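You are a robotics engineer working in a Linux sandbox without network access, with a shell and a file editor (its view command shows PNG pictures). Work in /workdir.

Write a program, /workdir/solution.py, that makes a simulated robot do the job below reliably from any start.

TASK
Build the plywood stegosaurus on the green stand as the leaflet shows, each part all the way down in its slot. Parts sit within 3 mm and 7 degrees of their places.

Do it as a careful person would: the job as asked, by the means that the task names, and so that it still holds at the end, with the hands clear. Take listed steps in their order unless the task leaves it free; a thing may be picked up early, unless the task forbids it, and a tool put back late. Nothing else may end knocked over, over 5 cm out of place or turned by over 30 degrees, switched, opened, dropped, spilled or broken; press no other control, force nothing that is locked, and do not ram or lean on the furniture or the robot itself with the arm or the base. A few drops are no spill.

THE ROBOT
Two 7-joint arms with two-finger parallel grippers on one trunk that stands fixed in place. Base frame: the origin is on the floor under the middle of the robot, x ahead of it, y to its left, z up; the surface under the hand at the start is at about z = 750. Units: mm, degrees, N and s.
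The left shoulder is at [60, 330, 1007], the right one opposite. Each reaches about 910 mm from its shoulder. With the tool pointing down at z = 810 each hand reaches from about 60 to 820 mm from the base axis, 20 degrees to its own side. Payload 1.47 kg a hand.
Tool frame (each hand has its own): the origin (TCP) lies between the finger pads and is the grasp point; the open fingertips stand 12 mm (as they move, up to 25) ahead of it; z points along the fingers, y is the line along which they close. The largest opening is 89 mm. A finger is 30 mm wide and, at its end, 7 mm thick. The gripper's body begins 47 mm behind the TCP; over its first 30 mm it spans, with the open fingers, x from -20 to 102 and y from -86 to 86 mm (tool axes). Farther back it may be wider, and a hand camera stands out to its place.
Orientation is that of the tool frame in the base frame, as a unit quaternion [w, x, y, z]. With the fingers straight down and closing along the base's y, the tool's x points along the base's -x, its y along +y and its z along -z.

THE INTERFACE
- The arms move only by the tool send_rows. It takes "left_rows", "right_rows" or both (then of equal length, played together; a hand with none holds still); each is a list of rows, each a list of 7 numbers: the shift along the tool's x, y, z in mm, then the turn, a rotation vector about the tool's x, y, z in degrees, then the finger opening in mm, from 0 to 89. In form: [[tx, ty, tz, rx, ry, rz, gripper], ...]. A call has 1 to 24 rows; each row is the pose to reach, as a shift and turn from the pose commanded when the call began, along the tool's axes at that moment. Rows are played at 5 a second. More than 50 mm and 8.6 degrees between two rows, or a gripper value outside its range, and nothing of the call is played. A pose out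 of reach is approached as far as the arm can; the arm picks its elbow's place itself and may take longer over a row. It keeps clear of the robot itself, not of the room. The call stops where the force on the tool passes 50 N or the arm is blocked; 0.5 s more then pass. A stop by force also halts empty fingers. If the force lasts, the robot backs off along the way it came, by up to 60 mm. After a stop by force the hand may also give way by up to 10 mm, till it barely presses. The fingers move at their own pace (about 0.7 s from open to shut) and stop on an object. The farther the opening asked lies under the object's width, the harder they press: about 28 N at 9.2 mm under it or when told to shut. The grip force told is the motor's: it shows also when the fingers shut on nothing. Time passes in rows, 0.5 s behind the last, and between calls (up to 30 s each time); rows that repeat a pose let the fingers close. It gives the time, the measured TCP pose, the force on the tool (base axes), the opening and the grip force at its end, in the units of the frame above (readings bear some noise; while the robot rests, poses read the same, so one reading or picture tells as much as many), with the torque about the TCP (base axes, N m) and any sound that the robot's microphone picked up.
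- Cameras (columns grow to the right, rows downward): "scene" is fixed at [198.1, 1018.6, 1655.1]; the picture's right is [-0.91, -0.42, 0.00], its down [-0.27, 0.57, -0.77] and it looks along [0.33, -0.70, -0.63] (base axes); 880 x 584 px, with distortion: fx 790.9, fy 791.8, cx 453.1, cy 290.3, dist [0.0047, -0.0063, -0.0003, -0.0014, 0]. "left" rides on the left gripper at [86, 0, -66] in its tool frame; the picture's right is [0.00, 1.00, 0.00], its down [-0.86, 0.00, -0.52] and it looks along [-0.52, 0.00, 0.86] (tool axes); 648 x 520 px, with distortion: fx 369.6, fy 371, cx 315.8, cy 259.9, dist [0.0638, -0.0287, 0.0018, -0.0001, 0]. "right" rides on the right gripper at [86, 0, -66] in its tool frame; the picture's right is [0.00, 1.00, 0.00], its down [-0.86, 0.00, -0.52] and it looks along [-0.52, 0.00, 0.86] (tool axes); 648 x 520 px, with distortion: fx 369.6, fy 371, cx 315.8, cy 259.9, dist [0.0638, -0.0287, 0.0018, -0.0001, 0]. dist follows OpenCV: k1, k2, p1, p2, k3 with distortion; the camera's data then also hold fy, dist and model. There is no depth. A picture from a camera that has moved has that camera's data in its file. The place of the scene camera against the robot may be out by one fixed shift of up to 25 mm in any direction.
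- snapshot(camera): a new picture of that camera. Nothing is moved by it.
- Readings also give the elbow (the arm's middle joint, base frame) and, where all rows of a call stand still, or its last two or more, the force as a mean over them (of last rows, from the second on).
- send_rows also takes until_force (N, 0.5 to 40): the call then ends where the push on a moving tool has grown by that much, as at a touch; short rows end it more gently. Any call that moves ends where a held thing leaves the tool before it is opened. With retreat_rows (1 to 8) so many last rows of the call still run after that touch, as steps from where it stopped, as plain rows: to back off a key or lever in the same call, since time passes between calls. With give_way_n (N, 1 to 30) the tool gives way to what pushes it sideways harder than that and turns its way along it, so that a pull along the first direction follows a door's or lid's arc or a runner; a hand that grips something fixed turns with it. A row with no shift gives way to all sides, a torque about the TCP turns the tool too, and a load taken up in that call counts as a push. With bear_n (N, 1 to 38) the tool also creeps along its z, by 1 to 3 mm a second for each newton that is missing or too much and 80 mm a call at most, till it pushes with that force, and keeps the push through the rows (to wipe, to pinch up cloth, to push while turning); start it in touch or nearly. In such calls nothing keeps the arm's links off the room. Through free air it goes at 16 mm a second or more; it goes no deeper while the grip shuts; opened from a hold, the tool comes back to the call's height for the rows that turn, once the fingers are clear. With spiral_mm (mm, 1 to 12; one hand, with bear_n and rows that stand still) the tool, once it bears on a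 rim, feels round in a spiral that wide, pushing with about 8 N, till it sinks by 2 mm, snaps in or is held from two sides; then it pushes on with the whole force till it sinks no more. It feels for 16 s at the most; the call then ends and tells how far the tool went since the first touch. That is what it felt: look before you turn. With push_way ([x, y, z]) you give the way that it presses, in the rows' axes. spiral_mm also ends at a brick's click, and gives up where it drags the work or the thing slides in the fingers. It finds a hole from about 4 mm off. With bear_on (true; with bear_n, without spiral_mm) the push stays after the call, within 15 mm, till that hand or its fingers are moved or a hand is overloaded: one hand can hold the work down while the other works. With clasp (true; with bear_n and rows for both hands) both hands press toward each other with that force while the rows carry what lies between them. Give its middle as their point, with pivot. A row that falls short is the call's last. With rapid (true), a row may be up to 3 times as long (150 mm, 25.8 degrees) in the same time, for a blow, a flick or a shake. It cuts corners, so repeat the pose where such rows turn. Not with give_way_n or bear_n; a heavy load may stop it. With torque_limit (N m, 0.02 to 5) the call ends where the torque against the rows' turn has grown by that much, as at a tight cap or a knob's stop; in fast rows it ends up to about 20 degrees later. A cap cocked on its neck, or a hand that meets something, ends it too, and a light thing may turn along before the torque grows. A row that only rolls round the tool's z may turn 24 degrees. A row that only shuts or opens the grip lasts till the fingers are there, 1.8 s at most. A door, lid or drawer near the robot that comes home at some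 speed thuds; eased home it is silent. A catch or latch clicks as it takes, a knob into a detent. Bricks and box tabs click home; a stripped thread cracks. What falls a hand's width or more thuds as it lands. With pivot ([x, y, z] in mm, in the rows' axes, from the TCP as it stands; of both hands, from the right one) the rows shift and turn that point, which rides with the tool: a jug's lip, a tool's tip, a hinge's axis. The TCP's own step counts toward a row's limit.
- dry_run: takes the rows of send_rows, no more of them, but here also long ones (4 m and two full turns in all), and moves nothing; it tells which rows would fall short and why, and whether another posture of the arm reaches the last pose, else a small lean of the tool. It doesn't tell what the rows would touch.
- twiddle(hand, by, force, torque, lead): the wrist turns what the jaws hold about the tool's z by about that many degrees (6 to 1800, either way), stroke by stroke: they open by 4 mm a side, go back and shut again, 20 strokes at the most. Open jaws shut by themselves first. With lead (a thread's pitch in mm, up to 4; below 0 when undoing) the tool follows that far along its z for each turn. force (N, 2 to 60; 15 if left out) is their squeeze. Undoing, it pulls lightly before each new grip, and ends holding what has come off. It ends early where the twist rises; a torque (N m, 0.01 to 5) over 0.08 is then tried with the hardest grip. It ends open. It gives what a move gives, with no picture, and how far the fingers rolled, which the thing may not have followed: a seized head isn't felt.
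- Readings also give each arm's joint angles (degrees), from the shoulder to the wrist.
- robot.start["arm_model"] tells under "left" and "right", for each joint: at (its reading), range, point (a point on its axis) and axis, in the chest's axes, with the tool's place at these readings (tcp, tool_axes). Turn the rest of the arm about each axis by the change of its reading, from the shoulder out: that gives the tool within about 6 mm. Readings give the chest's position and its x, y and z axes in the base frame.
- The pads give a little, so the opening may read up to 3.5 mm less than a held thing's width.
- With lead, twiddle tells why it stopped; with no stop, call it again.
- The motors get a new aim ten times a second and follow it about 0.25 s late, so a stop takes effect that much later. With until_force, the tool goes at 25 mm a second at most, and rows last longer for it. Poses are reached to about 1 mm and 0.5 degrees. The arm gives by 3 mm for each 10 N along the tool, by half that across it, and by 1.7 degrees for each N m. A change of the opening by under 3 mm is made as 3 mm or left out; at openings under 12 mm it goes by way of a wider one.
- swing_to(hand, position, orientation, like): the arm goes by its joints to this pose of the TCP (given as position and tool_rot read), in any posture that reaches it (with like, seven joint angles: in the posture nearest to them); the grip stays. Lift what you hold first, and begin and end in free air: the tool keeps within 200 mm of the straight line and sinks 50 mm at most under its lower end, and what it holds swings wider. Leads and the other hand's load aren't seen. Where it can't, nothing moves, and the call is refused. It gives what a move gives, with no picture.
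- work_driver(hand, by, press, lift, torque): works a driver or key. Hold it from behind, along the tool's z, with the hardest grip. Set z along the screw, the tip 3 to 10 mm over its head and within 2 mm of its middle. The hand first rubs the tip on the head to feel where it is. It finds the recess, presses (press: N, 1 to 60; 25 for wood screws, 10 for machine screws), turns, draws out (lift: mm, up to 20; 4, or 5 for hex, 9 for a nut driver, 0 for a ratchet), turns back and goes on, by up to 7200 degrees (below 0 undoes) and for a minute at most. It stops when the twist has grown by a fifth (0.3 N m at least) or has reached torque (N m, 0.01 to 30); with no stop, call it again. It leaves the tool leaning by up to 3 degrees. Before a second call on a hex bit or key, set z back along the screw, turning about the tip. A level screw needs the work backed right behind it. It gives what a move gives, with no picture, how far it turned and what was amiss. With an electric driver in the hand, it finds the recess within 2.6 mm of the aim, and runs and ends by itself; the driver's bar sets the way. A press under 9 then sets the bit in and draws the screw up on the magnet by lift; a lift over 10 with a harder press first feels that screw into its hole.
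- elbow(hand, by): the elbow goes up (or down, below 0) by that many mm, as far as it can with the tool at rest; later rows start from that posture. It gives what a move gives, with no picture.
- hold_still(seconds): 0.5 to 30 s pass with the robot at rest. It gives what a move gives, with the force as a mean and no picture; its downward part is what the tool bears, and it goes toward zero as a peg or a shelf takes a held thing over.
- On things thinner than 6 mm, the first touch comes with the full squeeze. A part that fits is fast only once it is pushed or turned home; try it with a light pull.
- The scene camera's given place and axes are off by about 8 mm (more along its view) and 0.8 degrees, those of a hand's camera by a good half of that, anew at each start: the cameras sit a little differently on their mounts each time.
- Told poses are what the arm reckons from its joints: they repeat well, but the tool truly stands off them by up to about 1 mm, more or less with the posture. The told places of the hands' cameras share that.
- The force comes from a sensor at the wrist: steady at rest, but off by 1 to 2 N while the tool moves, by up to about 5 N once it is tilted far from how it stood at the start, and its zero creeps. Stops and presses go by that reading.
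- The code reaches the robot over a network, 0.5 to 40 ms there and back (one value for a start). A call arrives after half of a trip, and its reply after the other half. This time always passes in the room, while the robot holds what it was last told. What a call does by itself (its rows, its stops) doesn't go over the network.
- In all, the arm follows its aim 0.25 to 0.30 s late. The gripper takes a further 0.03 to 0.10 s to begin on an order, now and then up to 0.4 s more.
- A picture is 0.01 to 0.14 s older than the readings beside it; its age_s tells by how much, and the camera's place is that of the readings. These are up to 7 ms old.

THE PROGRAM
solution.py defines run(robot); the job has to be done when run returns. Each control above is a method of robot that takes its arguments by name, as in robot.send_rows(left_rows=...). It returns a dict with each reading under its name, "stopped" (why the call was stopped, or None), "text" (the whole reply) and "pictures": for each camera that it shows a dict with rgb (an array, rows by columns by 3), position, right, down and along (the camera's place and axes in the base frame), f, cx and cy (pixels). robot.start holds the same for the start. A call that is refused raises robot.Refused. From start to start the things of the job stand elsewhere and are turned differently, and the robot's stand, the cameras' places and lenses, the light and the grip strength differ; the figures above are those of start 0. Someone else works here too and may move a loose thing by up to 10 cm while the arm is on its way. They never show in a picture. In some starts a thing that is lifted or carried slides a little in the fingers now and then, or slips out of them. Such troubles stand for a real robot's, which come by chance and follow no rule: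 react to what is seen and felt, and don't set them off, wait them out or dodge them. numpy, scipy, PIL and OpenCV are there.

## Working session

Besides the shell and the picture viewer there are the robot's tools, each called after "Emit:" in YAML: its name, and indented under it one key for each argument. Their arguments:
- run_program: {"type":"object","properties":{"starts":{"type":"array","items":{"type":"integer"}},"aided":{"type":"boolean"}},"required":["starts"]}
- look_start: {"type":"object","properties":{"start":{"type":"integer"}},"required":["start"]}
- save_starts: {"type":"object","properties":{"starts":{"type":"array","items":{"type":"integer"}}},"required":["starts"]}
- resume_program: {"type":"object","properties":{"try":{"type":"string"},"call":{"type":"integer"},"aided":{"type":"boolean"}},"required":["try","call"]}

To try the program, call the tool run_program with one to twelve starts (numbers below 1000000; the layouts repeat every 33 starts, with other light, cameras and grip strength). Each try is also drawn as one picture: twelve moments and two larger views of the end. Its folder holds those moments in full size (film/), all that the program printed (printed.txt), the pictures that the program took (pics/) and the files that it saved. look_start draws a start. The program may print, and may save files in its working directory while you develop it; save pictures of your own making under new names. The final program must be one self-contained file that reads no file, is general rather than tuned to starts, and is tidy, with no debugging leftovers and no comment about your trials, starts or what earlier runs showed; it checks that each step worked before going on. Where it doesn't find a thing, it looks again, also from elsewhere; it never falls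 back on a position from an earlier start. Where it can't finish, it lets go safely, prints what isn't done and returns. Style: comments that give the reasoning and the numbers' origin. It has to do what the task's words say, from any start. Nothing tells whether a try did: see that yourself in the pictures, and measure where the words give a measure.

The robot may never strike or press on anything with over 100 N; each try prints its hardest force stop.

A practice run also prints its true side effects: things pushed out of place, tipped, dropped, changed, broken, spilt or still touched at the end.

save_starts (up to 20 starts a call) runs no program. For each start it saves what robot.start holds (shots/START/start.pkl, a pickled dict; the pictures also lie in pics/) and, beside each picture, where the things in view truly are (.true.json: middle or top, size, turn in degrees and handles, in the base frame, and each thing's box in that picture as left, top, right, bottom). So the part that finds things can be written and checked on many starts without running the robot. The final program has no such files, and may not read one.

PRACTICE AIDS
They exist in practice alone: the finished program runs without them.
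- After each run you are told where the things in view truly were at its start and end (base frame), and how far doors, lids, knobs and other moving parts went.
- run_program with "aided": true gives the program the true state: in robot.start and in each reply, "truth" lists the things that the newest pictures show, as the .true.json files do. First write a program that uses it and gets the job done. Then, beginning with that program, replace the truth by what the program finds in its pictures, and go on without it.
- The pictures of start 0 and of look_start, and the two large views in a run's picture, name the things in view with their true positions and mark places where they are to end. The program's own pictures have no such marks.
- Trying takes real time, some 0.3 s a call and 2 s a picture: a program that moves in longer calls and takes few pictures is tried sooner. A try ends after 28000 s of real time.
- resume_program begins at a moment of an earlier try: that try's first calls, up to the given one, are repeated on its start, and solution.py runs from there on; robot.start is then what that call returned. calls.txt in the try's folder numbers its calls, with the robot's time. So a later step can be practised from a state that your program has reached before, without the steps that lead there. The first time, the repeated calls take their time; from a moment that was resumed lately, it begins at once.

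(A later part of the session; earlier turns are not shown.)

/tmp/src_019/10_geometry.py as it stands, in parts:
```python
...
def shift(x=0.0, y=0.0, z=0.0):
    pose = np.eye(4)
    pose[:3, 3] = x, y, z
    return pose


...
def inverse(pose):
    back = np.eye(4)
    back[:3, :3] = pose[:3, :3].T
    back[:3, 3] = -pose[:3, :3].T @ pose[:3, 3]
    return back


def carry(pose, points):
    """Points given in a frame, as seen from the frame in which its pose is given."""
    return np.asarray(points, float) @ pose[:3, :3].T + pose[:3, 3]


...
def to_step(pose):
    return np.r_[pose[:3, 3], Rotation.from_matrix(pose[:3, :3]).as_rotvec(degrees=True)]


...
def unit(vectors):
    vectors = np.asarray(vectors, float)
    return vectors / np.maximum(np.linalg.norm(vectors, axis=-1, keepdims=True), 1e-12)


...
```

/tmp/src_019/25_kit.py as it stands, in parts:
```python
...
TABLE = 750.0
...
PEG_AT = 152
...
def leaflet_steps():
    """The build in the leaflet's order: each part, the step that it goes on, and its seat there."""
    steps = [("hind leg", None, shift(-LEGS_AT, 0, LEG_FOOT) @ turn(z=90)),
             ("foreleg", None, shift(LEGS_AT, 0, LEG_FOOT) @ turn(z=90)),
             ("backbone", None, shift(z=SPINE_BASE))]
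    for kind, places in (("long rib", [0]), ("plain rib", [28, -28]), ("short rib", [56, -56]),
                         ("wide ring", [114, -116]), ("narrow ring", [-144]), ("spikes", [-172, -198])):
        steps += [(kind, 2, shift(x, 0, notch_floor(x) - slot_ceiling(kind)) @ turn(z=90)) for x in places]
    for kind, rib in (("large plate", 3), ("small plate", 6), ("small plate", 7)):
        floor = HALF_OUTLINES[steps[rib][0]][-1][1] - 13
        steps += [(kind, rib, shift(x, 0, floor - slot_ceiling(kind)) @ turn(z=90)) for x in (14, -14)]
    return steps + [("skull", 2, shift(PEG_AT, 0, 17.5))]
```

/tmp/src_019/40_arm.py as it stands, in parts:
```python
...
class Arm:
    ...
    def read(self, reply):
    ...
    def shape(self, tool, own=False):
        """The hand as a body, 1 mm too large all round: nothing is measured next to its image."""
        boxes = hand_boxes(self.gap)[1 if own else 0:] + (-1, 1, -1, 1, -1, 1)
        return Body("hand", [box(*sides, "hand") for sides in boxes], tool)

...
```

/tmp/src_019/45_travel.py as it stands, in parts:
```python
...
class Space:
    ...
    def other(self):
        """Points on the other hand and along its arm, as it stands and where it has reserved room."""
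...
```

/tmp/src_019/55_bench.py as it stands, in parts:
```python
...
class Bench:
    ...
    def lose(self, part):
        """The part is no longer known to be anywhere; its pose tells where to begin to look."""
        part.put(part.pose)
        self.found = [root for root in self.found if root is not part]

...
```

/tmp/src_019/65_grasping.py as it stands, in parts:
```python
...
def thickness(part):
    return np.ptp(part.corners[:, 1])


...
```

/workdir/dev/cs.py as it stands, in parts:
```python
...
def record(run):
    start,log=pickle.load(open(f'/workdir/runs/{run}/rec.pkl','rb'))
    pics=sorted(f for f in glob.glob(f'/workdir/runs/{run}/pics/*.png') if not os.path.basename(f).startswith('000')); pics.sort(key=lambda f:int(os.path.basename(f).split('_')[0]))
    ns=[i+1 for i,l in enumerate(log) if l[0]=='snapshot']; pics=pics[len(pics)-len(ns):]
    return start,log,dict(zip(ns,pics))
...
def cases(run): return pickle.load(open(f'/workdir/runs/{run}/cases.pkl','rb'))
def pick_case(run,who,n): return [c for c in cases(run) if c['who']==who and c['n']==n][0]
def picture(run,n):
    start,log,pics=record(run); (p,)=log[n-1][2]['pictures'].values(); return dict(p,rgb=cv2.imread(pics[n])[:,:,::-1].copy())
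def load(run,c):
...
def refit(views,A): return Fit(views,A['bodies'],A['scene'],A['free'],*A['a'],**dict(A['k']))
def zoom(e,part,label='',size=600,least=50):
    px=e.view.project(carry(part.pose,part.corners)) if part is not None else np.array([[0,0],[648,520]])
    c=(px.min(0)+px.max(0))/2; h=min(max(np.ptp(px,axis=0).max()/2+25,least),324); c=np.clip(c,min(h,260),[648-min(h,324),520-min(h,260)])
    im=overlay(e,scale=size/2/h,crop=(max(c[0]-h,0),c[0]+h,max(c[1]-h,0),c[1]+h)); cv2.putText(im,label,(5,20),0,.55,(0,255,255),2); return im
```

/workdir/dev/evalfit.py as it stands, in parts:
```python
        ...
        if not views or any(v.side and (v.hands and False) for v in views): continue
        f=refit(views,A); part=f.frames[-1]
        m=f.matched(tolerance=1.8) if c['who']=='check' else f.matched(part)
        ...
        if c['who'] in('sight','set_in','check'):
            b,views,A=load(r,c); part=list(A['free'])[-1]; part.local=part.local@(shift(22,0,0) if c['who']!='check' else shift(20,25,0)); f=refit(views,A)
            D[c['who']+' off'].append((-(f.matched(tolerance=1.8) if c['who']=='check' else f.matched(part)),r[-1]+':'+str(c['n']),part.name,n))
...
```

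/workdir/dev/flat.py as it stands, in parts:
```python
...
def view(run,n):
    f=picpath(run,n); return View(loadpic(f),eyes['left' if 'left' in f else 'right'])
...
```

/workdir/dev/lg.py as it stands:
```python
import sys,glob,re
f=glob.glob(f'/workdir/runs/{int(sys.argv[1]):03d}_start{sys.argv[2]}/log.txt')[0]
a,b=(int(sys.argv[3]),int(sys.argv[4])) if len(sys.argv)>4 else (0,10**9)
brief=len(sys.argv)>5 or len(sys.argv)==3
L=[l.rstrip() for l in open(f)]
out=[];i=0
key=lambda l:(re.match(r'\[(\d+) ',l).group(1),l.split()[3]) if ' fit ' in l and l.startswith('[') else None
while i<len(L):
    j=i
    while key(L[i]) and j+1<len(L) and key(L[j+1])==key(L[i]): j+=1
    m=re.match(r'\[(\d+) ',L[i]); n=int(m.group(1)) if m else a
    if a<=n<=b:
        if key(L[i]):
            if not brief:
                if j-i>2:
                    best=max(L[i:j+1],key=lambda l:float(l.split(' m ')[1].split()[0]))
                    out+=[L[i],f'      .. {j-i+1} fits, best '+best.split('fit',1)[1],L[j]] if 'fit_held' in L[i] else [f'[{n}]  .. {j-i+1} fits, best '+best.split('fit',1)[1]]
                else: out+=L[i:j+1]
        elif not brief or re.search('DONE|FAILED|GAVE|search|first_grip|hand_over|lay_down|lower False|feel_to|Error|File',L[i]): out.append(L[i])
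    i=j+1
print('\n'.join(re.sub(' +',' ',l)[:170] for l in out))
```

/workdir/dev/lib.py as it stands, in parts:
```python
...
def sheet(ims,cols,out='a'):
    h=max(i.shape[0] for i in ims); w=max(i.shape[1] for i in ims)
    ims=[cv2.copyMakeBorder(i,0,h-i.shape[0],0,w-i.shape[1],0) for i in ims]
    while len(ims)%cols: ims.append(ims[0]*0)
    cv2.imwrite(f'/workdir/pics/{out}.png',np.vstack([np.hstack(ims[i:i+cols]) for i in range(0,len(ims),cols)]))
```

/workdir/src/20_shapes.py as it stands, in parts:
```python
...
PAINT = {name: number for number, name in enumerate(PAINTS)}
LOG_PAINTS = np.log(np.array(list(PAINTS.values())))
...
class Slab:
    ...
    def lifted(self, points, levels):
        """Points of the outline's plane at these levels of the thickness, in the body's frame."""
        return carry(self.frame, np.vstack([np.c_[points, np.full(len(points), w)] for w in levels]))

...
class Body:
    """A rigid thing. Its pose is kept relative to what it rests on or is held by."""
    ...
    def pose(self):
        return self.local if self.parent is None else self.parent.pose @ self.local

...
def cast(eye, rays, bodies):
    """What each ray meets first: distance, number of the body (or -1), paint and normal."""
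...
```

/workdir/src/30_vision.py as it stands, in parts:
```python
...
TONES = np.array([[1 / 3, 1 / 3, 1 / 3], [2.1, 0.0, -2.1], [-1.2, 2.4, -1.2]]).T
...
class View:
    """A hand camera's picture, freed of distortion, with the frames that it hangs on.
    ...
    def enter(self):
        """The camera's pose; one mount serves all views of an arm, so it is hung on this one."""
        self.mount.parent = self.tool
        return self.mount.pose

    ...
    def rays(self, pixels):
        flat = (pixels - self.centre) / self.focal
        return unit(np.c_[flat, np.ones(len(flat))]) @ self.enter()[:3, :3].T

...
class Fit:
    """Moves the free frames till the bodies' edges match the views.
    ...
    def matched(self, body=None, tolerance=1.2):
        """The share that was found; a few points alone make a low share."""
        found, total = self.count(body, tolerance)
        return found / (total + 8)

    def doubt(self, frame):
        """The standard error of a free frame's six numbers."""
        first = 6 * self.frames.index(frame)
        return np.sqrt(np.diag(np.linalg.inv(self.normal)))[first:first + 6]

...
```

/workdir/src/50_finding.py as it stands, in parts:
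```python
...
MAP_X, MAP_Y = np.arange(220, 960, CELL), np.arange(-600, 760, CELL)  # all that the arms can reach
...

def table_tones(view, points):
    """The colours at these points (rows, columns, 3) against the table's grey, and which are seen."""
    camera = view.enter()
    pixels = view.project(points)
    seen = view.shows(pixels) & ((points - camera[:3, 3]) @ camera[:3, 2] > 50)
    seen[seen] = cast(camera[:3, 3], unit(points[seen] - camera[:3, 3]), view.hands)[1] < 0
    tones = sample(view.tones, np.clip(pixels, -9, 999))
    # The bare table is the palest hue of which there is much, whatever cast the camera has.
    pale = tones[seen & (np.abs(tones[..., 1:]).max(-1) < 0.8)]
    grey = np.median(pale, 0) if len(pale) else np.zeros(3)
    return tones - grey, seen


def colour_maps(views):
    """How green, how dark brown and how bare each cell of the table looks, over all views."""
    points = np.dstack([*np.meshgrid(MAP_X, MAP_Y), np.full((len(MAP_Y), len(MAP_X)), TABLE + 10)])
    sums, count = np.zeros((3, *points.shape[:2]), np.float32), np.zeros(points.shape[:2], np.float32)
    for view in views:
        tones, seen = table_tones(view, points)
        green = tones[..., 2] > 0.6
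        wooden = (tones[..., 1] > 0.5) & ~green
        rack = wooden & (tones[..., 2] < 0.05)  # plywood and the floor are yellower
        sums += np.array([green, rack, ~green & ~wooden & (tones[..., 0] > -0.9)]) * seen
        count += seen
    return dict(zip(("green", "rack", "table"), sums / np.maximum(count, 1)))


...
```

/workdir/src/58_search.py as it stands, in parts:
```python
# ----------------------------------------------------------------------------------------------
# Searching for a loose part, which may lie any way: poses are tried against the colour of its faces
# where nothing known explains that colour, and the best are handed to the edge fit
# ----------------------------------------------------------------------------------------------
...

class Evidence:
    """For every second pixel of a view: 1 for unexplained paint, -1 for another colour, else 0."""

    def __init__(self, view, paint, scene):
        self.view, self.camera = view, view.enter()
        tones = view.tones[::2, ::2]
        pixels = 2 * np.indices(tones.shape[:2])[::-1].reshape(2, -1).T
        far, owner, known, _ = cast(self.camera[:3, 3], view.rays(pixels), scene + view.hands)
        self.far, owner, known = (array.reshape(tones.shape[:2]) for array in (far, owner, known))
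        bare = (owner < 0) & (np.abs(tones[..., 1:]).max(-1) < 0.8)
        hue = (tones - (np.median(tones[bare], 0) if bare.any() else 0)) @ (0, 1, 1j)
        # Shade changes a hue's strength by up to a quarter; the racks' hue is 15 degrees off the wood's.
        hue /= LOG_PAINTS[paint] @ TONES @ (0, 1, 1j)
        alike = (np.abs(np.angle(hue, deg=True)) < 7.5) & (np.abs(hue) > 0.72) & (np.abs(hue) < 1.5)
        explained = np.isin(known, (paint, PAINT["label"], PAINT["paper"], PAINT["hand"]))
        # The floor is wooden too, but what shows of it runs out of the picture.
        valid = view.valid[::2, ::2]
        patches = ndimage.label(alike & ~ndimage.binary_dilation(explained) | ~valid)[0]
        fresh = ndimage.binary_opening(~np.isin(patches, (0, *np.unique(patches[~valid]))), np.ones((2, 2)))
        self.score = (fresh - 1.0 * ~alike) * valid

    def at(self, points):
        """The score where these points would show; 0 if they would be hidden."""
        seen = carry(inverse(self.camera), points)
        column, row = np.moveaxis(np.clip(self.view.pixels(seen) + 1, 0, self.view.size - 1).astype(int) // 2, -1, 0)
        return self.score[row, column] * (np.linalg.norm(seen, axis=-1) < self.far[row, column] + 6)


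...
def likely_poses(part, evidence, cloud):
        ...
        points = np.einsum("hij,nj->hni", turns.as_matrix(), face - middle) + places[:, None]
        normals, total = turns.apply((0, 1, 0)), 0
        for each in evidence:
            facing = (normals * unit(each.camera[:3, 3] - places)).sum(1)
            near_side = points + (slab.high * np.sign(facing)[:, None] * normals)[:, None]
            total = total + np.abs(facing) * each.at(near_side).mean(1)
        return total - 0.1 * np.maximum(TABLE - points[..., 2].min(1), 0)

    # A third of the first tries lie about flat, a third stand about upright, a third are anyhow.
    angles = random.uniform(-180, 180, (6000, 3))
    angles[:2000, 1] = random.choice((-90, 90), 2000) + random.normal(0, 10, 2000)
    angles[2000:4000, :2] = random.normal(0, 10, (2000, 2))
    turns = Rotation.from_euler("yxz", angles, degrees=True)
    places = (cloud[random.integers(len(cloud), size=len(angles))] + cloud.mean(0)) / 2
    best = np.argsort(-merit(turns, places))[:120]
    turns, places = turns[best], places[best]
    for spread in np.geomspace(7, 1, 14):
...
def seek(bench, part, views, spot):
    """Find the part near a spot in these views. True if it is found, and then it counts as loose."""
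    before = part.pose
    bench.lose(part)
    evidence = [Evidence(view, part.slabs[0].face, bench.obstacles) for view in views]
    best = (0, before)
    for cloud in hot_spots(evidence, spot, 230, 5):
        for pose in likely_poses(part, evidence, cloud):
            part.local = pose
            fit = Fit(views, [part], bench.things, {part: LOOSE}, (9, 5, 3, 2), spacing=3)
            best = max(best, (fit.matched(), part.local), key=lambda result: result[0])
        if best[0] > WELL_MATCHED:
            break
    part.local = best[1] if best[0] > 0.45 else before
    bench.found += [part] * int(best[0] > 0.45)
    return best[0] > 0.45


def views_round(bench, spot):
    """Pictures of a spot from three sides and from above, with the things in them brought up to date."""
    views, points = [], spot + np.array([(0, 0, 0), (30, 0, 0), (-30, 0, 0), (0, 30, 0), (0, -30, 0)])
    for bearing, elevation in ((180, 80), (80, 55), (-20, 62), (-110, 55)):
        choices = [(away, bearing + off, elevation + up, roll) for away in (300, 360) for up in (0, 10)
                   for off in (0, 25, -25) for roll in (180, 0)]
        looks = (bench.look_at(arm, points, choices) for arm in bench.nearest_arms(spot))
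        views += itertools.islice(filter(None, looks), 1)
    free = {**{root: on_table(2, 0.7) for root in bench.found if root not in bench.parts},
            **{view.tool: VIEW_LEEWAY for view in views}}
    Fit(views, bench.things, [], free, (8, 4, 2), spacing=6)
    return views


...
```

```bash
cd /workdir && sed -i "s/f=refit(views,A); part=f.frames\[-1\]/f=refit(views,A); part=[x for x in f.frames if x.slabs][-1]/; s/part=list(A\['free'\])\[-1\];/part=[x for x in A['free'] if x.slabs][-1];/" dev/evalfit.py; export OMP_NUM_THREADS=1; (SRC=/tmp/old.py python3 dev/evalfit.py 019_start1 019_start6 019_start7 > /tmp/old.txt 2>&1 &); python3 dev/evalfit.py 019_start1 019_start6 019_start7; sleep 5; echo OLD; cat /tmp/old.txt
```

```text
check 79 [0.8  0.87 0.91 0.94] 0.58@7:249/stand/206 0.76@7:1260/plate r/702 0.77@1:732/stand/39 0.80@7:1593/plate r/1030 0.80@1:720/stand/39
check off 79 [0.22 0.13 0.1  0.06] 0.37@1:489/bone ra/1087 0.23@6:270/bone ra/861 0.22@1:39/stand/220 0.22@7:1479/plate r/889 0.22@1:819/plate r/888
fit_held 50 [0.46 0.68 0.76 0.83] 0.41@7:1689/small p/43 0.42@7:510/short r/6 0.44@7:357/plain r/7 0.48@7:513/short r/11 0.53@7:1602/small p/11
recheck 7 [0.32 0.55 0.78 0.94] 0.30@7:599/wide ri/38 0.37@1:578/wide ri/27 0.72@7:1422/large p/134 0.78@1:556/wide ri/48 0.94@7:198/foreleg/298
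set_in 45 [0.56 0.72 0.82 0.87] 0.52@1:814/large p/81 0.53@1:966/small p/39 0.54@7:1582/small p/42 0.62@1:890/small p/67 0.66@7:1620/small p/54
set_in off 45 [0.51 0.3  0.26 0.2 ] 0.57@6:225/backbon/548 0.55@1:287/backbon/438 0.52@7:297/backbon/418 0.43@7:446/plain r/189 0.40@7:569/short r/74
sight 46 [0.63 0.72 0.8  0.87] 0.47@7:634/wide ri/29 0.53@7:1138/narrow /20 0.62@7:1254/large p/38 0.65@1:489/wide ri/22 0.66@1:530/wide ri/33
sight off 46 [0.3  0.14 0.09 0.06] 0.39@7:1138/narrow /20 0.31@7:634/wide ri/29 0.30@1:530/wide ri/33 0.30@1:614/narrow /27 0.25@1:451/short r/43
240.2027177810669
OLD
check 79 [0.55 0.78 0.84 0.89] 0.54@6:405/stand/99 0.55@6:426/stand/100 0.55@6:474/stand/97 0.55@6:420/stand/100 0.55@6:468/stand/97
check off 79 [0.2  0.12 0.09 0.07] 0.33@1:489/bone ra/560 0.24@6:270/bone ra/469 0.23@1:819/plate r/490 0.22@1:39/stand/220 0.20@6:390/bone ra/768
fit_held 50 [0.46 0.64 0.72 0.81] 0.44@7:1689/small p/32 0.44@7:510/short r/8 0.45@7:513/short r/13 0.47@7:357/plain r/8 0.53@7:1602/small p/11
recheck 7 [0.15 0.51 0.74 0.94] 0.06@1:556/wide ri/108 0.35@7:599/wide ri/71 0.68@7:1422/large p/148 0.74@1:578/wide ri/70 0.93@7:198/foreleg/298
set_in 45 [0.5  0.64 0.75 0.84] 0.41@1:966/small p/45 0.44@1:814/large p/88 0.50@1:890/small p/71 0.50@1:852/large p/85 0.54@7:1582/small p/85
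set_in off 45 [0.46 0.29 0.23 0.22] 0.51@7:297/backbon/440 0.48@1:287/backbon/446 0.48@6:225/backbon/589 0.37@7:1250/spikes/103 0.34@1:405/plain r/125
sight 46 [0.42 0.64 0.76 0.83] 0.10@1:530/wide ri/49 0.37@7:574/wide ri/51 0.41@1:451/short r/86 0.42@1:614/narrow /28 0.45@6:390/short r/84
sight off 46 [0.26 0.14 0.1  0.06] 0.31@7:1138/narrow /30 0.30@7:634/wide ri/48 0.26@1:614/narrow /28 0.24@1:489/wide ri/48 0.23@1:530/wide ri/49
237.3964102268219
```

```bash
cd /workdir && cat > /tmp/v1.py <<'E'
exec(open('/workdir/dev/cs.py').read())
ims=[]
for r,who,n in (('019_start1','set_in',814),('019_start1','set_in',966),('019_start7','set_in',1787),('019_start7','check',249),('019_start7','recheck',599)):
    c=pick_case(r,who,n); b,views,A=load(r,c); f=refit(views,A); part=[x for x in f.frames if x.slabs][-1]
    print(n,f.matched(part),to_step(inverse(f.before[-1])@part.local))
    for e in f.edges: ims.append(zoom(e,part,str(n),size=460,least=60))
sheet(ims,4)
E
python3 /tmp/v1.py
```

```text
814 0.5238196980038649 [-0.07 -0.36 -0.62  2.48 -0.25  0.03]
966 0.5254748574341197 [ 0.12 -0.66 -0.6   1.93 -0.19 -0.05]
1787 0.9173090271837236 [-0.28  0.01  1.97 -0.    3.41 -0.28]
249 0.8764768350649573 [ 2.04 -0.29 -0.    0.    0.    0.  ]
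599 0.297272133851398 [ 0.04  0.1   0.01 -0.03  0.01 -0.06]
```

View /workdir/pics/a.png

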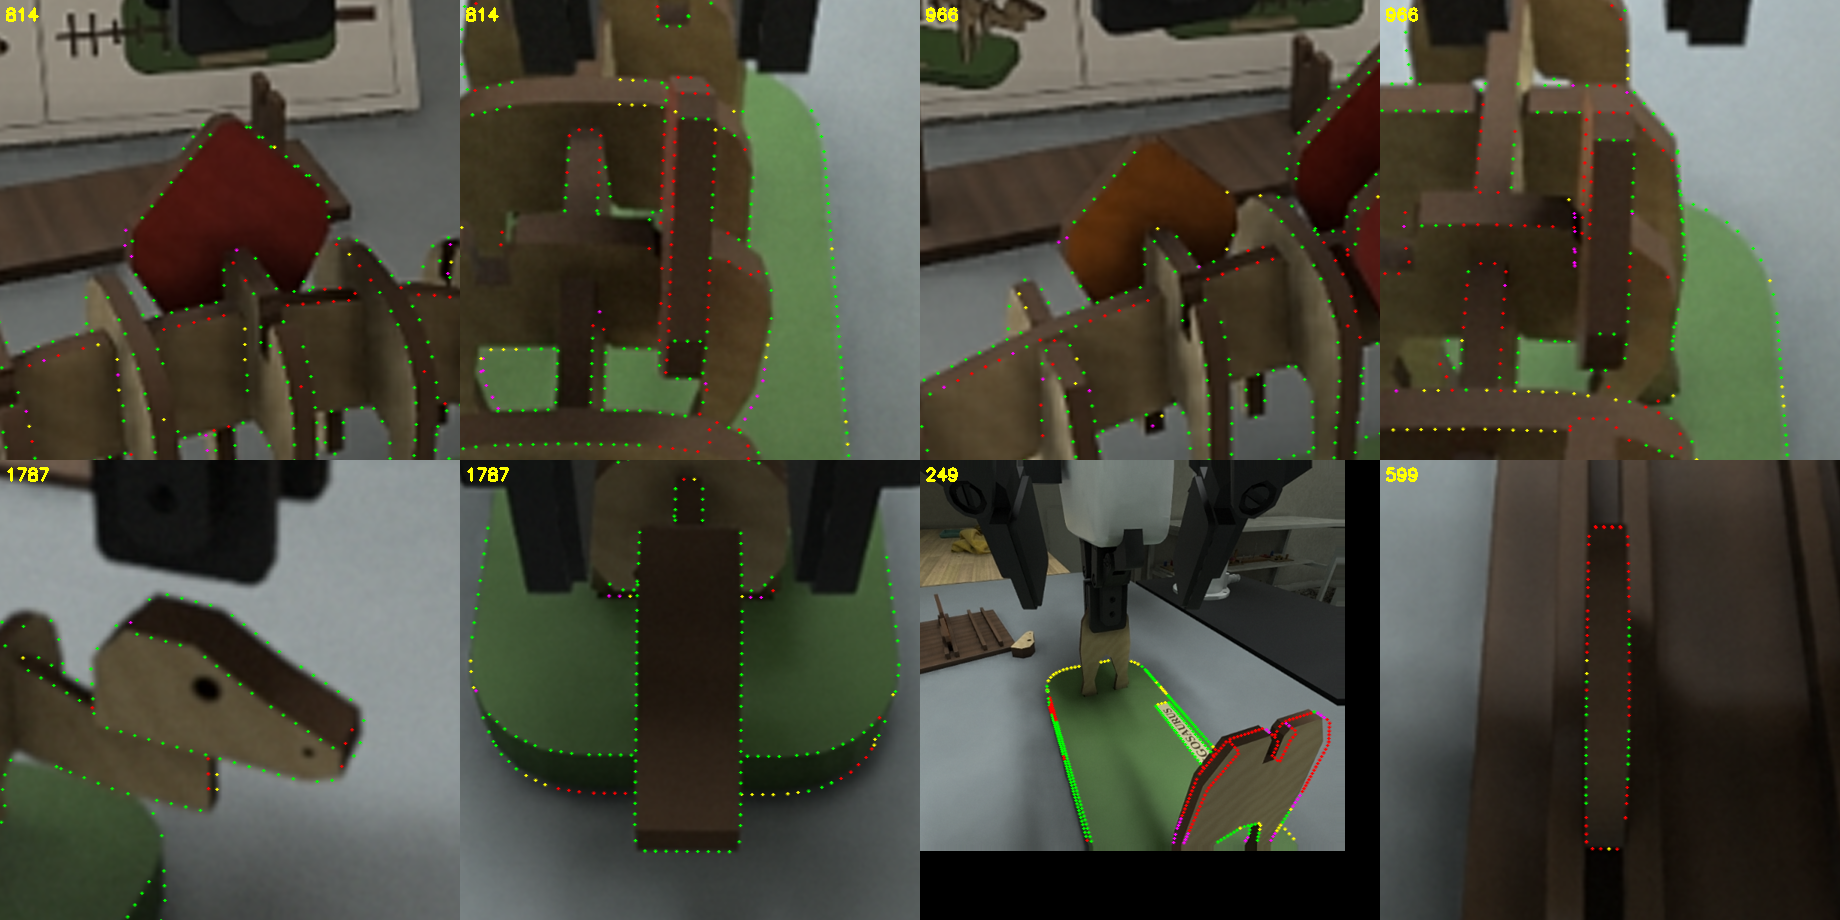

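```bash
cd /workdir && python3 dev/lg.py 19 7 1762 1790; python3 dev/lg.py 19 7 229 256; python3 dev/lg.py 19 7 1500 1545; python3 dev/lg.py 19 7 1680 1706
```

```text
[1762 2355s] hand_over left 15.6 cpu 1.4
[1769 2368s] fit fit_held 1 skull [-0.52 0.04 -1.06 -0.02 0.42 -0.01] m 0.71 n27
[1775 2373s] fit fit_held 2 skull [-0.06 -0.25 0.57 0.03 -0.09 -0.09] m 0.87 n61
[1777 2377s] lower True h 0.3 [ 0.48 0.61 0.82 -0.04 0.26 0.15] F [-0.5 0.2 0.7] None cpu 0.0
[1781 2379s] fit fit_held 2 skull [-0.41 -0.01 -0.15 -0. 0.29 0.01] m 0.82 n53
[1787 2385s] fit set_in 2 skull [-0.21 0.02 1.81 -0.08 3.14 -0.29] m 0.91 n125
[1787 2385s] set_in cpu 6.0
[1787 2385s] DONE skull [-0.21 0.02 1.81 -0.08 3.14 -0.29] [413.02 -90.74 835.53 0.19 3.28 -90.95]
[229 310s] hand_over right 4.8 cpu 1.2
[237 324s] fit fit_held 1 foreleg [ 0.06 -0.08 0.25 0.01 -0.12 0.12] m 0.72 n140
[243 328s] fit fit_held 2 foreleg [ 0.39 0.03 -0.11 -0.02 0.14 -0.08] m 0.88 n177
[245 331s] lower True h 0.3 [-0.18 -0.1 0.74 0.15 0.08 -0.04] F [0.3 0.4 0.4] None cpu 0.0
[249 333s] fit check 1 stand [ 2.05 -0.13 -0. -0. 0. -0.25] m 0.84 n185
[249 333s] fit fit_held 2 foreleg [-1.11 -0.1 0.79 -0.08 -0.06 0.04] m 0.65 n149
[255 338s] fit set_in 2 foreleg [-0.31 0.13 0.61 -0. -0.09 -0.08] m 0.83 n219
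[255 338s] set_in cpu 2.0
[255 338s] DONE foreleg [-0.31 0.13 0.61 -0. -0.09 -0.08] [413.45 -23.78 760.61 -0. -0.09 -1.13]
[255 338s] STEP 2 backbone
[1504 1983s] fit fit_held 2 large plate [-0.12 -0.08 0.72 0.03 -0.42 -0.03] m 0.55 n37
 .. 47 fits, best fit_held 2 large plate [ 0.36 0.01 -0.2 0.02 -0.08 -0.03] m 0.58 n51
[1504 1983s] fit fit_held 2 large plate [ 0.36 0.01 -0.2 0.02 -0.08 -0.03] m 0.58 n51
[1509 1992s] fit fit_held 2 large plate [-4.26 0.06 -0.14 0.01 -1.57 -0.02] m 0.65 n53
[1514 1996s] fit fit_held 2 large plate [-1.49 0.01 0.92 -0.01 -0.19 -0.02] m 0.66 n56
[1518 2002s] lower False h 0.3 [ 1.06 -0.85 18.05 -0.22 -0.46 -0.11] F [-0.5 -0.7 2.1] stopped in row 4 (right hand): the force on the tool changed by as much as was aske
[1523 2005s] fit fit_held 2 large plate [-0.76 0.02 0.57 0. 0.06 0.01] m 0.49 n42
 .. 47 fits, best fit_held 2 large plate [ 0.02 0.01 -0.17 0.02 0.28 -0.01] m 0.79 n55
[1523 2005s] fit fit_held 2 large plate [ 0.02 0.01 -0.17 0.02 0.28 -0.01] m 0.79 n55
[1524 2012s] set_in FAILED the large plate doesn't go into its slot
[1526 2013s] fit fit_held 1 large plate [ 0.41 0.01 -0.67 -0.01 0.71 -0.01] m 0.65 n20
 .. 47 fits, best fit_held 1 large plate [ 0.41 0.01 -0.67 -0.01 0.71 -0.01] m 0.65 n20
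[1526 2013s] fit fit_held 1 large plate [ 0. 0. 0.06 -0.01 0.25 -0.01] m 0.65 n20
[1532 2018s] fit fit_held 2 large plate [-0.6 -0.17 0.15 0.01 -0.27 -0.1 ] m 0.59 n55
 .. 47 fits, best fit_held 2 large plate [-0.6 -0.17 0.15 0.01 -0.27 -0.1 ] m 0.59 n55
[1532 2018s] fit fit_held 2 large plate [-0.04 -0.02 0.05 0.01 -0.03 -0.08] m 0.59 n55
[1534 2026s] lower True h 0.3 [-0.7 -0.58 -0.5 -0.41 0.16 -0.44] F [ 0. -0.4 0.9] None cpu 0.0
[1538 2028s] fit fit_held 2 large plate [ 0.24 0.07 -0.08 -0.01 -0.44 -0.02] m 0.50 n47
 .. 47 fits, best fit_held 2 large plate [ 0.09 0.02 0.14 0. -0.27 -0. ] m 0.51 n47
[1538 2028s] fit fit_held 2 large plate [ 0.09 0.02 0.14 0. -0.27 -0. ] m 0.51 n47
[1544 2038s] fit set_in 2 large plate [-0.02 -0.68 0.51 1.57 -0.41 0.47] m 0.59 n79
[1544 2038s] set_in cpu 13.3
[1544 2038s] DONE large plate [-0.02 -0.68 0.51 1.57 -0.41 0.47] [401.34 60.93 868.15 0.2 -0.33 89.1 ]
[1544 2038s] STEP 15 small plate
[1684 2247s] fit fit_held 2 small plate [-0.02 -0.21 0.26 0. 0.16 -0.02] m 0.60 n35
 .. 47 fits, best fit_held 2 small plate [-0.43 -0.01 0.35 -0.06 0.23 0. ] m 0.63 n52
[1684 2247s] fit fit_held 2 small plate [-0.43 -0.01 0.35 -0.06 0.23 0. ] m 0.63 n52
[1689 2254s] fit fit_held 2 small plate [-0.68 0.06 5.08 0.04 0.2 0.02] m 0.44 n32
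 .. 47 fits, best fit_held 2 small plate [-0.23 0.01 0.41 0.07 0.15 0. ] m 0.65 n32
[1689 2254s] fit fit_held 2 small plate [-0.23 0.01 0.41 0.07 0.15 0. ] m 0.65 n32
[1694 2262s] fit fit_held 2 small plate [-0.31 -0.15 0.4 -0. 0.24 -0.03] m 0.61 n36
 .. 47 fits, best fit_held 2 small plate [-0.31 -0.15 0.4 -0. 0.24 -0.03] m 0.61 n36
[1694 2262s] fit fit_held 2 small plate [-0.05 -0.03 0.03 -0.02 0.03 -0.05] m 0.61 n37
[1696 2270s] lower True h 0.3 [ 0.27 0.35 0.41 0.07 -0.28 0.08] F [-0.3 -0.6 1.2] None cpu 0.0
[1700 2272s] fit fit_held 2 small plate [ 0.08 0.08 -0.05 0.03 -0.02 -0.07] m 0.67 n45
[1706 2278s] fit set_in 2 small plate [ 0.02 -0.36 0.48 0.76 -0.32 0.5 ] m 0.67 n62
[1706 2278s] set_in cpu 18.9
[1706 2278s] DONE small plate [ 0.02 -0.36 0.48 0.76 -0.32 0.5 ] [402.11 117.6 865.27 -0.09 -0.17 87.06]
[1706 2278s] STEP 19 skull
```

```bash
cd /workdir && cat > /tmp/v1.py <<'E'
exec(open('/workdir/dev/cs.py').read())
ims=[]
for r,who,n in (('019_start7','fit_held',1775),('019_start7','fit_held',1781),('019_start7','set_in',1787)):
    c=pick_case(r,who,n); b,views,A=load(r,c); f=refit(views,A); part=[x for x in f.frames if x.slabs][-1]
    bb=[p for p in b.parts if p.name=='backbone'][0]
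    print(n,f.matched(part),to_step(inverse(bb.pose)@part.pose),f.doubt(part))
    ims.append(zoom(f.edges[0],part,str(n),size=620,least=70))
sheet(ims,3)
E
python3 /tmp/v1.py
```

```text
1775 0.7690205489602959 [151.73   0.61  38.8   -0.35  -0.18  -0.34] [0.33 0.23 0.23 0.38 0.55 0.33]
1781 0.7389230399093092 [151.91   0.05  19.08   0.02  -0.83   0.08] [0.38 0.24 0.24 0.38 0.64 0.35]
1787 0.9173090271837236 [151.72   0.01  19.47  -0.     3.41  -0.28] [0.27 0.4  0.33 0.84 0.71 0.45]
```

View /workdir/pics/a.png

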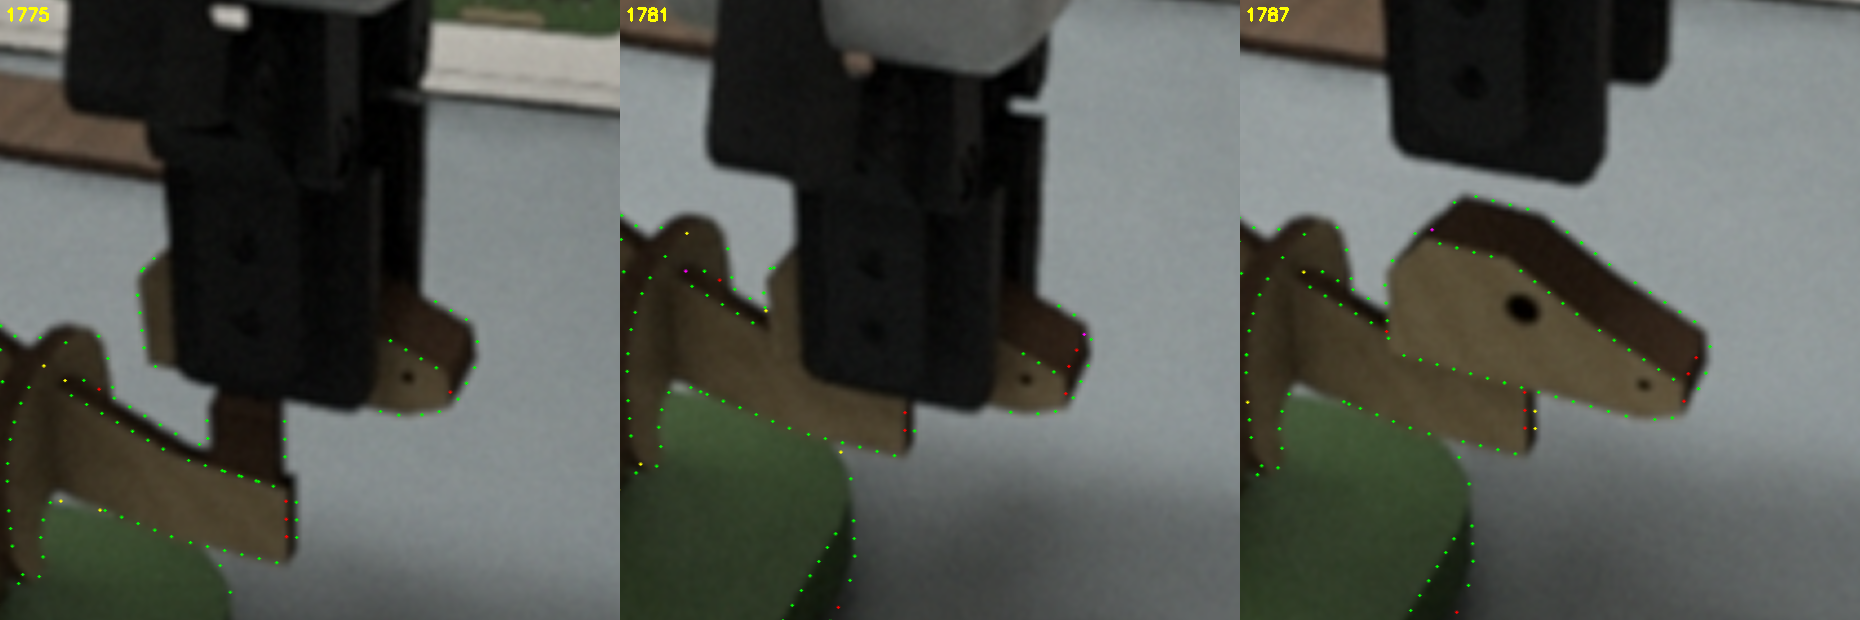

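```bash
cd /workdir && python3 - <<'E'
s=open('src/58_search.py').read()
head=s[:s.index('class Evidence:')]
tail=s[s.index('def views_round('):]
head=head.replace("""poses are tried against the colour of its faces
# where nothing known explains that colour, and""","""poses are tried against the colours of its faces
# and rim where nothing known explains them, and""")
mid='''def misfit(tones, paint, darkest, lightest):
    """0 to 1: how badly this paint, shaded within these bounds, explains tones (against the table's).

    Shade changes a hue's strength by a quarter but hardly its angle. The angle of the plywood's
    faces is only 12 degrees off that of their rims and of the racks.
    """
    brightness, *hue = LOG_PAINTS[paint] @ TONES
    strength, light = np.hypot(*hue), tones[..., 0] - brightness
    seen = (tones[..., 1] + 1j * tones[..., 2]) * np.exp(-1j * np.arctan2(hue[1], hue[0]))
    errors = ((light - np.clip(light, darkest, lightest)) / 0.15, (seen.real - strength) / (0.12 + 0.1 * strength),
              seen.imag / (0.04 + 0.03 * strength))
    return np.minimum(sum(error ** 2 for error in errors) / 9, 1)


class Evidence:
    """How much better (-1 to 1) a slab's face and its rim explain a view's colours than known things do."""

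    def __init__(self, view, slab, scene):
        self.view, self.camera = view, view.enter()
        tones, valid = view.tones[::2, ::2], view.valid[::2, ::2]
        pixels = 2 * np.indices(valid.shape)[::-1].reshape(2, -1).T
        far, owner, known, normal = cast(self.camera[:3, 3], view.rays(pixels), scene + view.hands)
        self.far, owner, known, level = (a.reshape(valid.shape) for a in (far, owner, known, normal[:, 2] > 0.7))
        tones = tones - table_grey(tones[owner < 0])
        unexplained = np.ones(valid.shape)
        for paint, flat in itertools.product(np.unique(known), (True, False)):
            there = ndimage.binary_dilation((known == paint) & (level == flat), np.ones((3, 3)))
            motley = paint in (PAINT["label"], PAINT["paper"], PAINT["hand"])
            errors = 0 if motley else misfit(tones[there], paint, *((-0.9, 0.35) if flat else (-1.5, 0.1)))
            unexplained[there] = np.minimum(unexplained[there], errors)
        scores = np.array([unexplained - misfit(tones, paint, -1.2, 0.25) for paint in (slab.face, slab.side)])
        # The floor is wooden too, but what shows of it runs out of the picture.
        patches = ndimage.label((scores.max(0) > 0.3) & (owner < 0) | ~valid)[0]
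        self.scores = scores * ~np.isin(patches, np.unique(patches[~valid]))

    def at(self, points):
        """Both scores where these points would show; 0 if they would be hidden."""
        seen = carry(inverse(self.camera), points)
        column, row = np.moveaxis(np.clip(self.view.pixels(seen) + 1, 0, self.view.size - 1).astype(int) // 2, -1, 0)
        return self.scores[:, row, column] * (np.linalg.norm(seen, axis=-1) < self.far[row, column] + 5)


def hot_spots(evidence, centre, reach, step):
    """Up to three clouds of points that more than one view takes for the part, the largest first."""
    grid = np.moveaxis(np.mgrid[centre[0] - reach:centre[0] + reach:step, centre[1] - reach:centre[1] + reach:step,
                                TABLE + 3:TABLE + 170:step], 0, -1)
    votes = sum(each.at(grid).max(0) for each in evidence)
    weight = np.where(votes > 1.1, votes, 0)
    clouds, count = ndimage.label(ndimage.binary_dilation(weight > 0, np.ones((3, 3, 3))))
    sizes = ndimage.sum(weight ** 2, clouds, range(1, count + 1))
    return [grid[(clouds == number + 1) & (weight > 0)] for number in np.argsort(-sizes)[:3]]


def likely_poses(part, evidence, cloud):
    """Poses in which the part covers the most evidence, by repeated trial and selection."""
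    slab, random = part.slabs[0], np.random.default_rng(0)
    area, length = len(slab.grid(1)), np.linalg.norm(slab.runs, axis=1).sum()
    face = slab.lifted(slab.grid(np.sqrt(area / 60)), [0])
    rim = slab.rim(0.5)[::int(length / 12)]
    outward = slab.lifted(slab.outward[cdist(rim, slab.outline + slab.runs / 2).argmin(1)], [0])
    middle, size = face.mean(0), np.ptp(face, axis=0).max()
    spots = np.vstack([face, slab.lifted(rim, [0])]) - middle

    def merit(turns, places):
        axes, total = turns.as_matrix(), 0
        points = spots @ axes.transpose(0, 2, 1) + places[:, None]
        for each in evidence:
            eye = np.einsum("hi,hij->hj", unit(each.camera[:3, 3] - places), axes)
            near_side = points[:, :len(face)] + (slab.high * np.sign(eye[:, 1:2]) * axes[:, :, 1])[:, None]
            total = (total + np.abs(eye[:, 1]) * each.at(near_side)[0].mean(1) + length * thickness(part) / area
                     * (np.maximum(eye @ outward.T, 0) * each.at(points[:, len(face):])[1]).mean(1))
        return total - 0.1 * np.maximum(TABLE - points[..., 2].min(1), 0)

''' + s[s.index('    # A third of the first tries'):s.index('def views_round(')]
mid=mid.replace("Evidence(view, part.slabs[0].face, ","Evidence(view, part.slabs[0], ")
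tail=tail.replace("Evidence(view, part.slabs[0].face, ","Evidence(view, part.slabs[0], ")
open('src/58_search.py','w').write(head+mid+tail)
s=open('src/50_finding.py').read()
s=s.replace('''def table_tones(view, points):''','''def table_grey(tones):
    """The bare table is the palest hue of which there is much, whatever cast the camera has."""
    pale = tones[np.abs(tones[:, 1:]).max(1) < 0.5]
    return np.median(pale, 0) if len(pale) else np.zeros(3)


def table_tones(view, points):''')
a=s.index("    # The bare table is the palest hue of which there is much, whatever cast the camera has.\n    pale = tones[seen"); b=s.index("def colour_maps")
s=s[:a]+"    return tones - table_grey(tones[seen]), seen\n\n\n"+s[b:]
open('src/50_finding.py','w').write(s)
s=open('src/25_kit.py').read(); s=s.replace("shift(PEG_AT, 0, 17.5)","shift(PEG_AT, 0, 19)"); open('src/25_kit.py','w').write(s)
E
cat > dev/evalseek.py <<'E'
"""evalseek RUN:n[,n] ... : re-run recorded searches, draw the evidence and the result"""
exec(open('/workdir/dev/cs.py').read())
ims=[]; SZ=int(os.environ.get('SZ',300)); NV=5
for arg in sys.argv[1:]:
    r,ns=arg.split(':')
    for n in ns.split(','):
        c=pick_case(r,'seek',int(n)); b,views,A=load(r,c); part=A['part']; t=time.time()
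        ok=seek(b,part,views,A['spot']); f=Fit(views,[part],b.things,{},(2,),spacing=3)
        print(r,n,part.name,ok,'m %.2f'%f.matched(),part.middle,part.pose[:3,1],'%.1fs'%(time.time()-t))
        b.lose(part); row=[]
        for e in f.edges:
            if os.environ.get('EV'):
                ev=Evidence(e.view,part.slabs[0],b.obstacles); up=lambda a:cv2.resize(np.clip(a,0,1).astype(np.float32),None,fx=2,fy=2,interpolation=0)[...,None]
                e.view.rgb=(e.view.rgb*(1-up(ev.scores.max(0)))+up(ev.scores[0])*(255,0,255)+up(ev.scores[1])*(0,255,255)).clip(0,255).astype(np.uint8)
            row.append(zoom(e,part if ok else None,f'{r[-2:]}:{n} {part.name} {f.matched():.2f}' if not row else '',size=SZ,least=70))
        ims+=(row+[row[0]*0]*NV)[:NV]
sheet(ims,NV)
E
python3 - <<'E'
exec(open('/workdir/dev/cs.py').read())
for s in '0123 67'.replace(' ',''): print(s,[(c['n'],c['args']['part'][1],c['args']['spot'].round().tolist()) for c in cases(f'019_start{s}') if c['who']=='seek'][:14])
E
export OMP_NUM_THREADS=1; EV=1 python3 dev/evalseek.py 019_start0:29 019_start2:30 019_start3:30 019_start1:1421 019_start7:720
```

```text
0 [(29, 19, [536.0, -267.0, 775.0])]
1 [(28, 19, [482.0, -304.0, 775.0]), (550, 3, [545.0, 413.0, 775.0]), (574, 3, [544.0, 413.0, 775.0]), (1024, 19, [601.0, -177.0, 775.0]), (1080, 19, [601.0, -177.0, 775.0]), (1137, 19, [601.0, -177.0, 775.0]), (1194, 19, [601.0, -177.0, 775.0]), (1250, 19, [601.0, -177.0, 775.0]), (1307, 19, [601.0, -177.0, 775.0]), (1363, 19, [601.0, -177.0, 775.0]), (1421, 19, [601.0, -177.0, 775.0])]
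2 [(30, 19, [498.0, -215.0, 775.0])]
3 [(30, 19, [592.0, -273.0, 775.0]), (82, 19, [579.0, -345.0, 776.0]), (98, 19, [525.0, 472.0, 826.0])]
6 [(28, 19, [554.0, -275.0, 775.0])]
7 [(54, 19, [533.0, -262.0, 775.0]), (192, 5, [553.0, 213.0, 775.0]), (387, 2, [581.0, 111.0, 775.0]), (593, 1, [616.0, 362.0, 775.0]), (665, 3, [417.0, 177.0, 775.0]), (720, 3, [501.0, 464.0, 826.0]), (738, 3, [417.0, 177.0, 775.0]), (791, 3, [501.0, 464.0, 830.0]), (809, 3, [417.0, 177.0, 775.0]), (862, 3, [501.0, 464.0, 818.0]), (880, 3, [417.0, 177.0, 775.0]), (934, 3, [501.0, 464.0, 834.0]), (952, 3, [417.0, 177.0, 775.0]), (1007, 3, [501.0, 464.0, 826.0])]
019_start0 29 skull True m 0.79 [ 533.21 -257.44  769.66] [ 0.99 -0.16  0.01] 5.5s
019_start2 30 skull True m 0.81 [ 492.46 -206.15  769.76] [ 0.93  0.37 -0.  ] 5.3s
019_start3 30 skull True m 0.95 [ 581.5  -356.77  766.05] [ 0.57 -0.8  -0.19] 4.9s
019_start1 1421 skull True m 0.94 [ 599.95 -175.48  761.93] [0.09 1.   0.01] 4.3s
019_start7 720 wide ring False m 0.00 [416.57 177.14 951.56] [ 0.02  1.   -0.  ] 10.7s
```

View /workdir/pics/a.png

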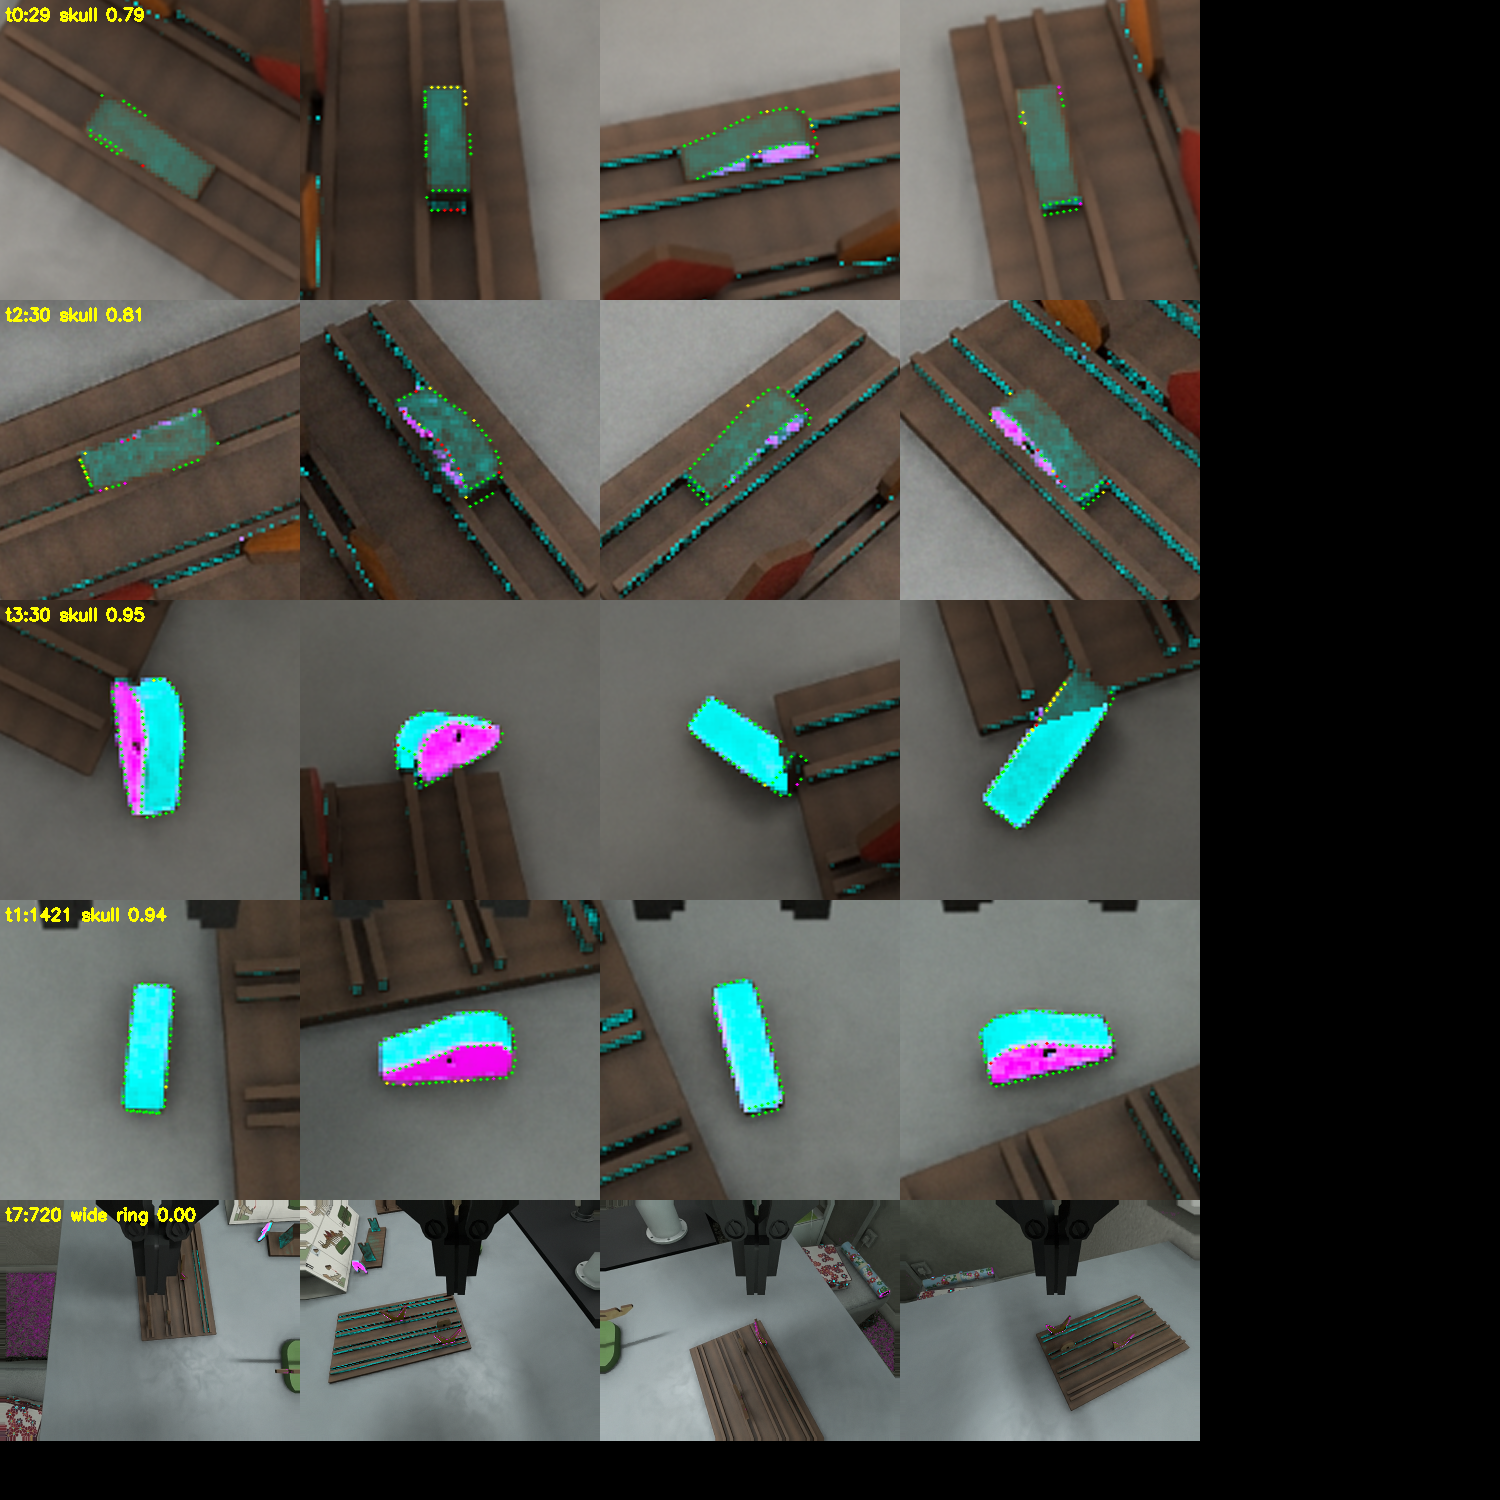

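```bash
cd /workdir && cat >> dev/cs.py <<'E'
def view_at(run,b,n):
    start,log,pics=record(run); side=log[n-1][1]['camera']; rep=log[n-2][2]
    for a in b.arms.values(): a.held=None; a.read(rep)
    a=b.arms[side]; v=View(picture(run,n),a.pose,a.mount); v.n=n; v.side=side
    v.hands=[a.shape(v.tool,own=True),a.other.shape(Body('tool',local=a.other.pose))]; return v
def evpic(v,slab,scene):
    ev=Evidence(v,slab,scene); up=lambda a:cv2.resize(np.clip(a,0,1).astype(np.float32),None,fx=2,fy=2,interpolation=0)[...,None]
    return (v.rgb*(1-up(ev.scores.max(0)))+up(ev.scores[0])*(255,0,255)+up(ev.scores[1])*(0,255,255)).clip(0,255).astype(np.uint8)[::-1,::-1,::-1].copy(),ev
E
cat > /tmp/v4.py <<'E'
exec(open('/workdir/dev/cs.py').read())
r='019_start7'; c=pick_case(r,'seek',665); b,_,A=load(r,c); part=A['part']; b.lose(part)
ns=[n for n in record(r)[2] if 665<n][:10]; views=[view_at(r,b,n) for n in ns]; print(ns)
out=[evpic(v,part.slabs[0],b.obstacles) for v in views]
for cl in hot_spots([o[1] for o in out],(MAP_X.mean(), MAP_Y.mean()), 680, 8): print(len(cl),cl.mean(0))
sheet([cv2.resize(o[0],None,fx=.6,fy=.6,interpolation=cv2.INTER_AREA) for o in out],5,'b')
E
python3 /tmp/v4.py
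```

```text
[670, 675, 684, 688, 692, 696, 704, 708, 712, 716]
31 [718.29 206.21 770.03]
3 [471.67 682.17 809.  ]
3 [533.  695.5 841. ]
```

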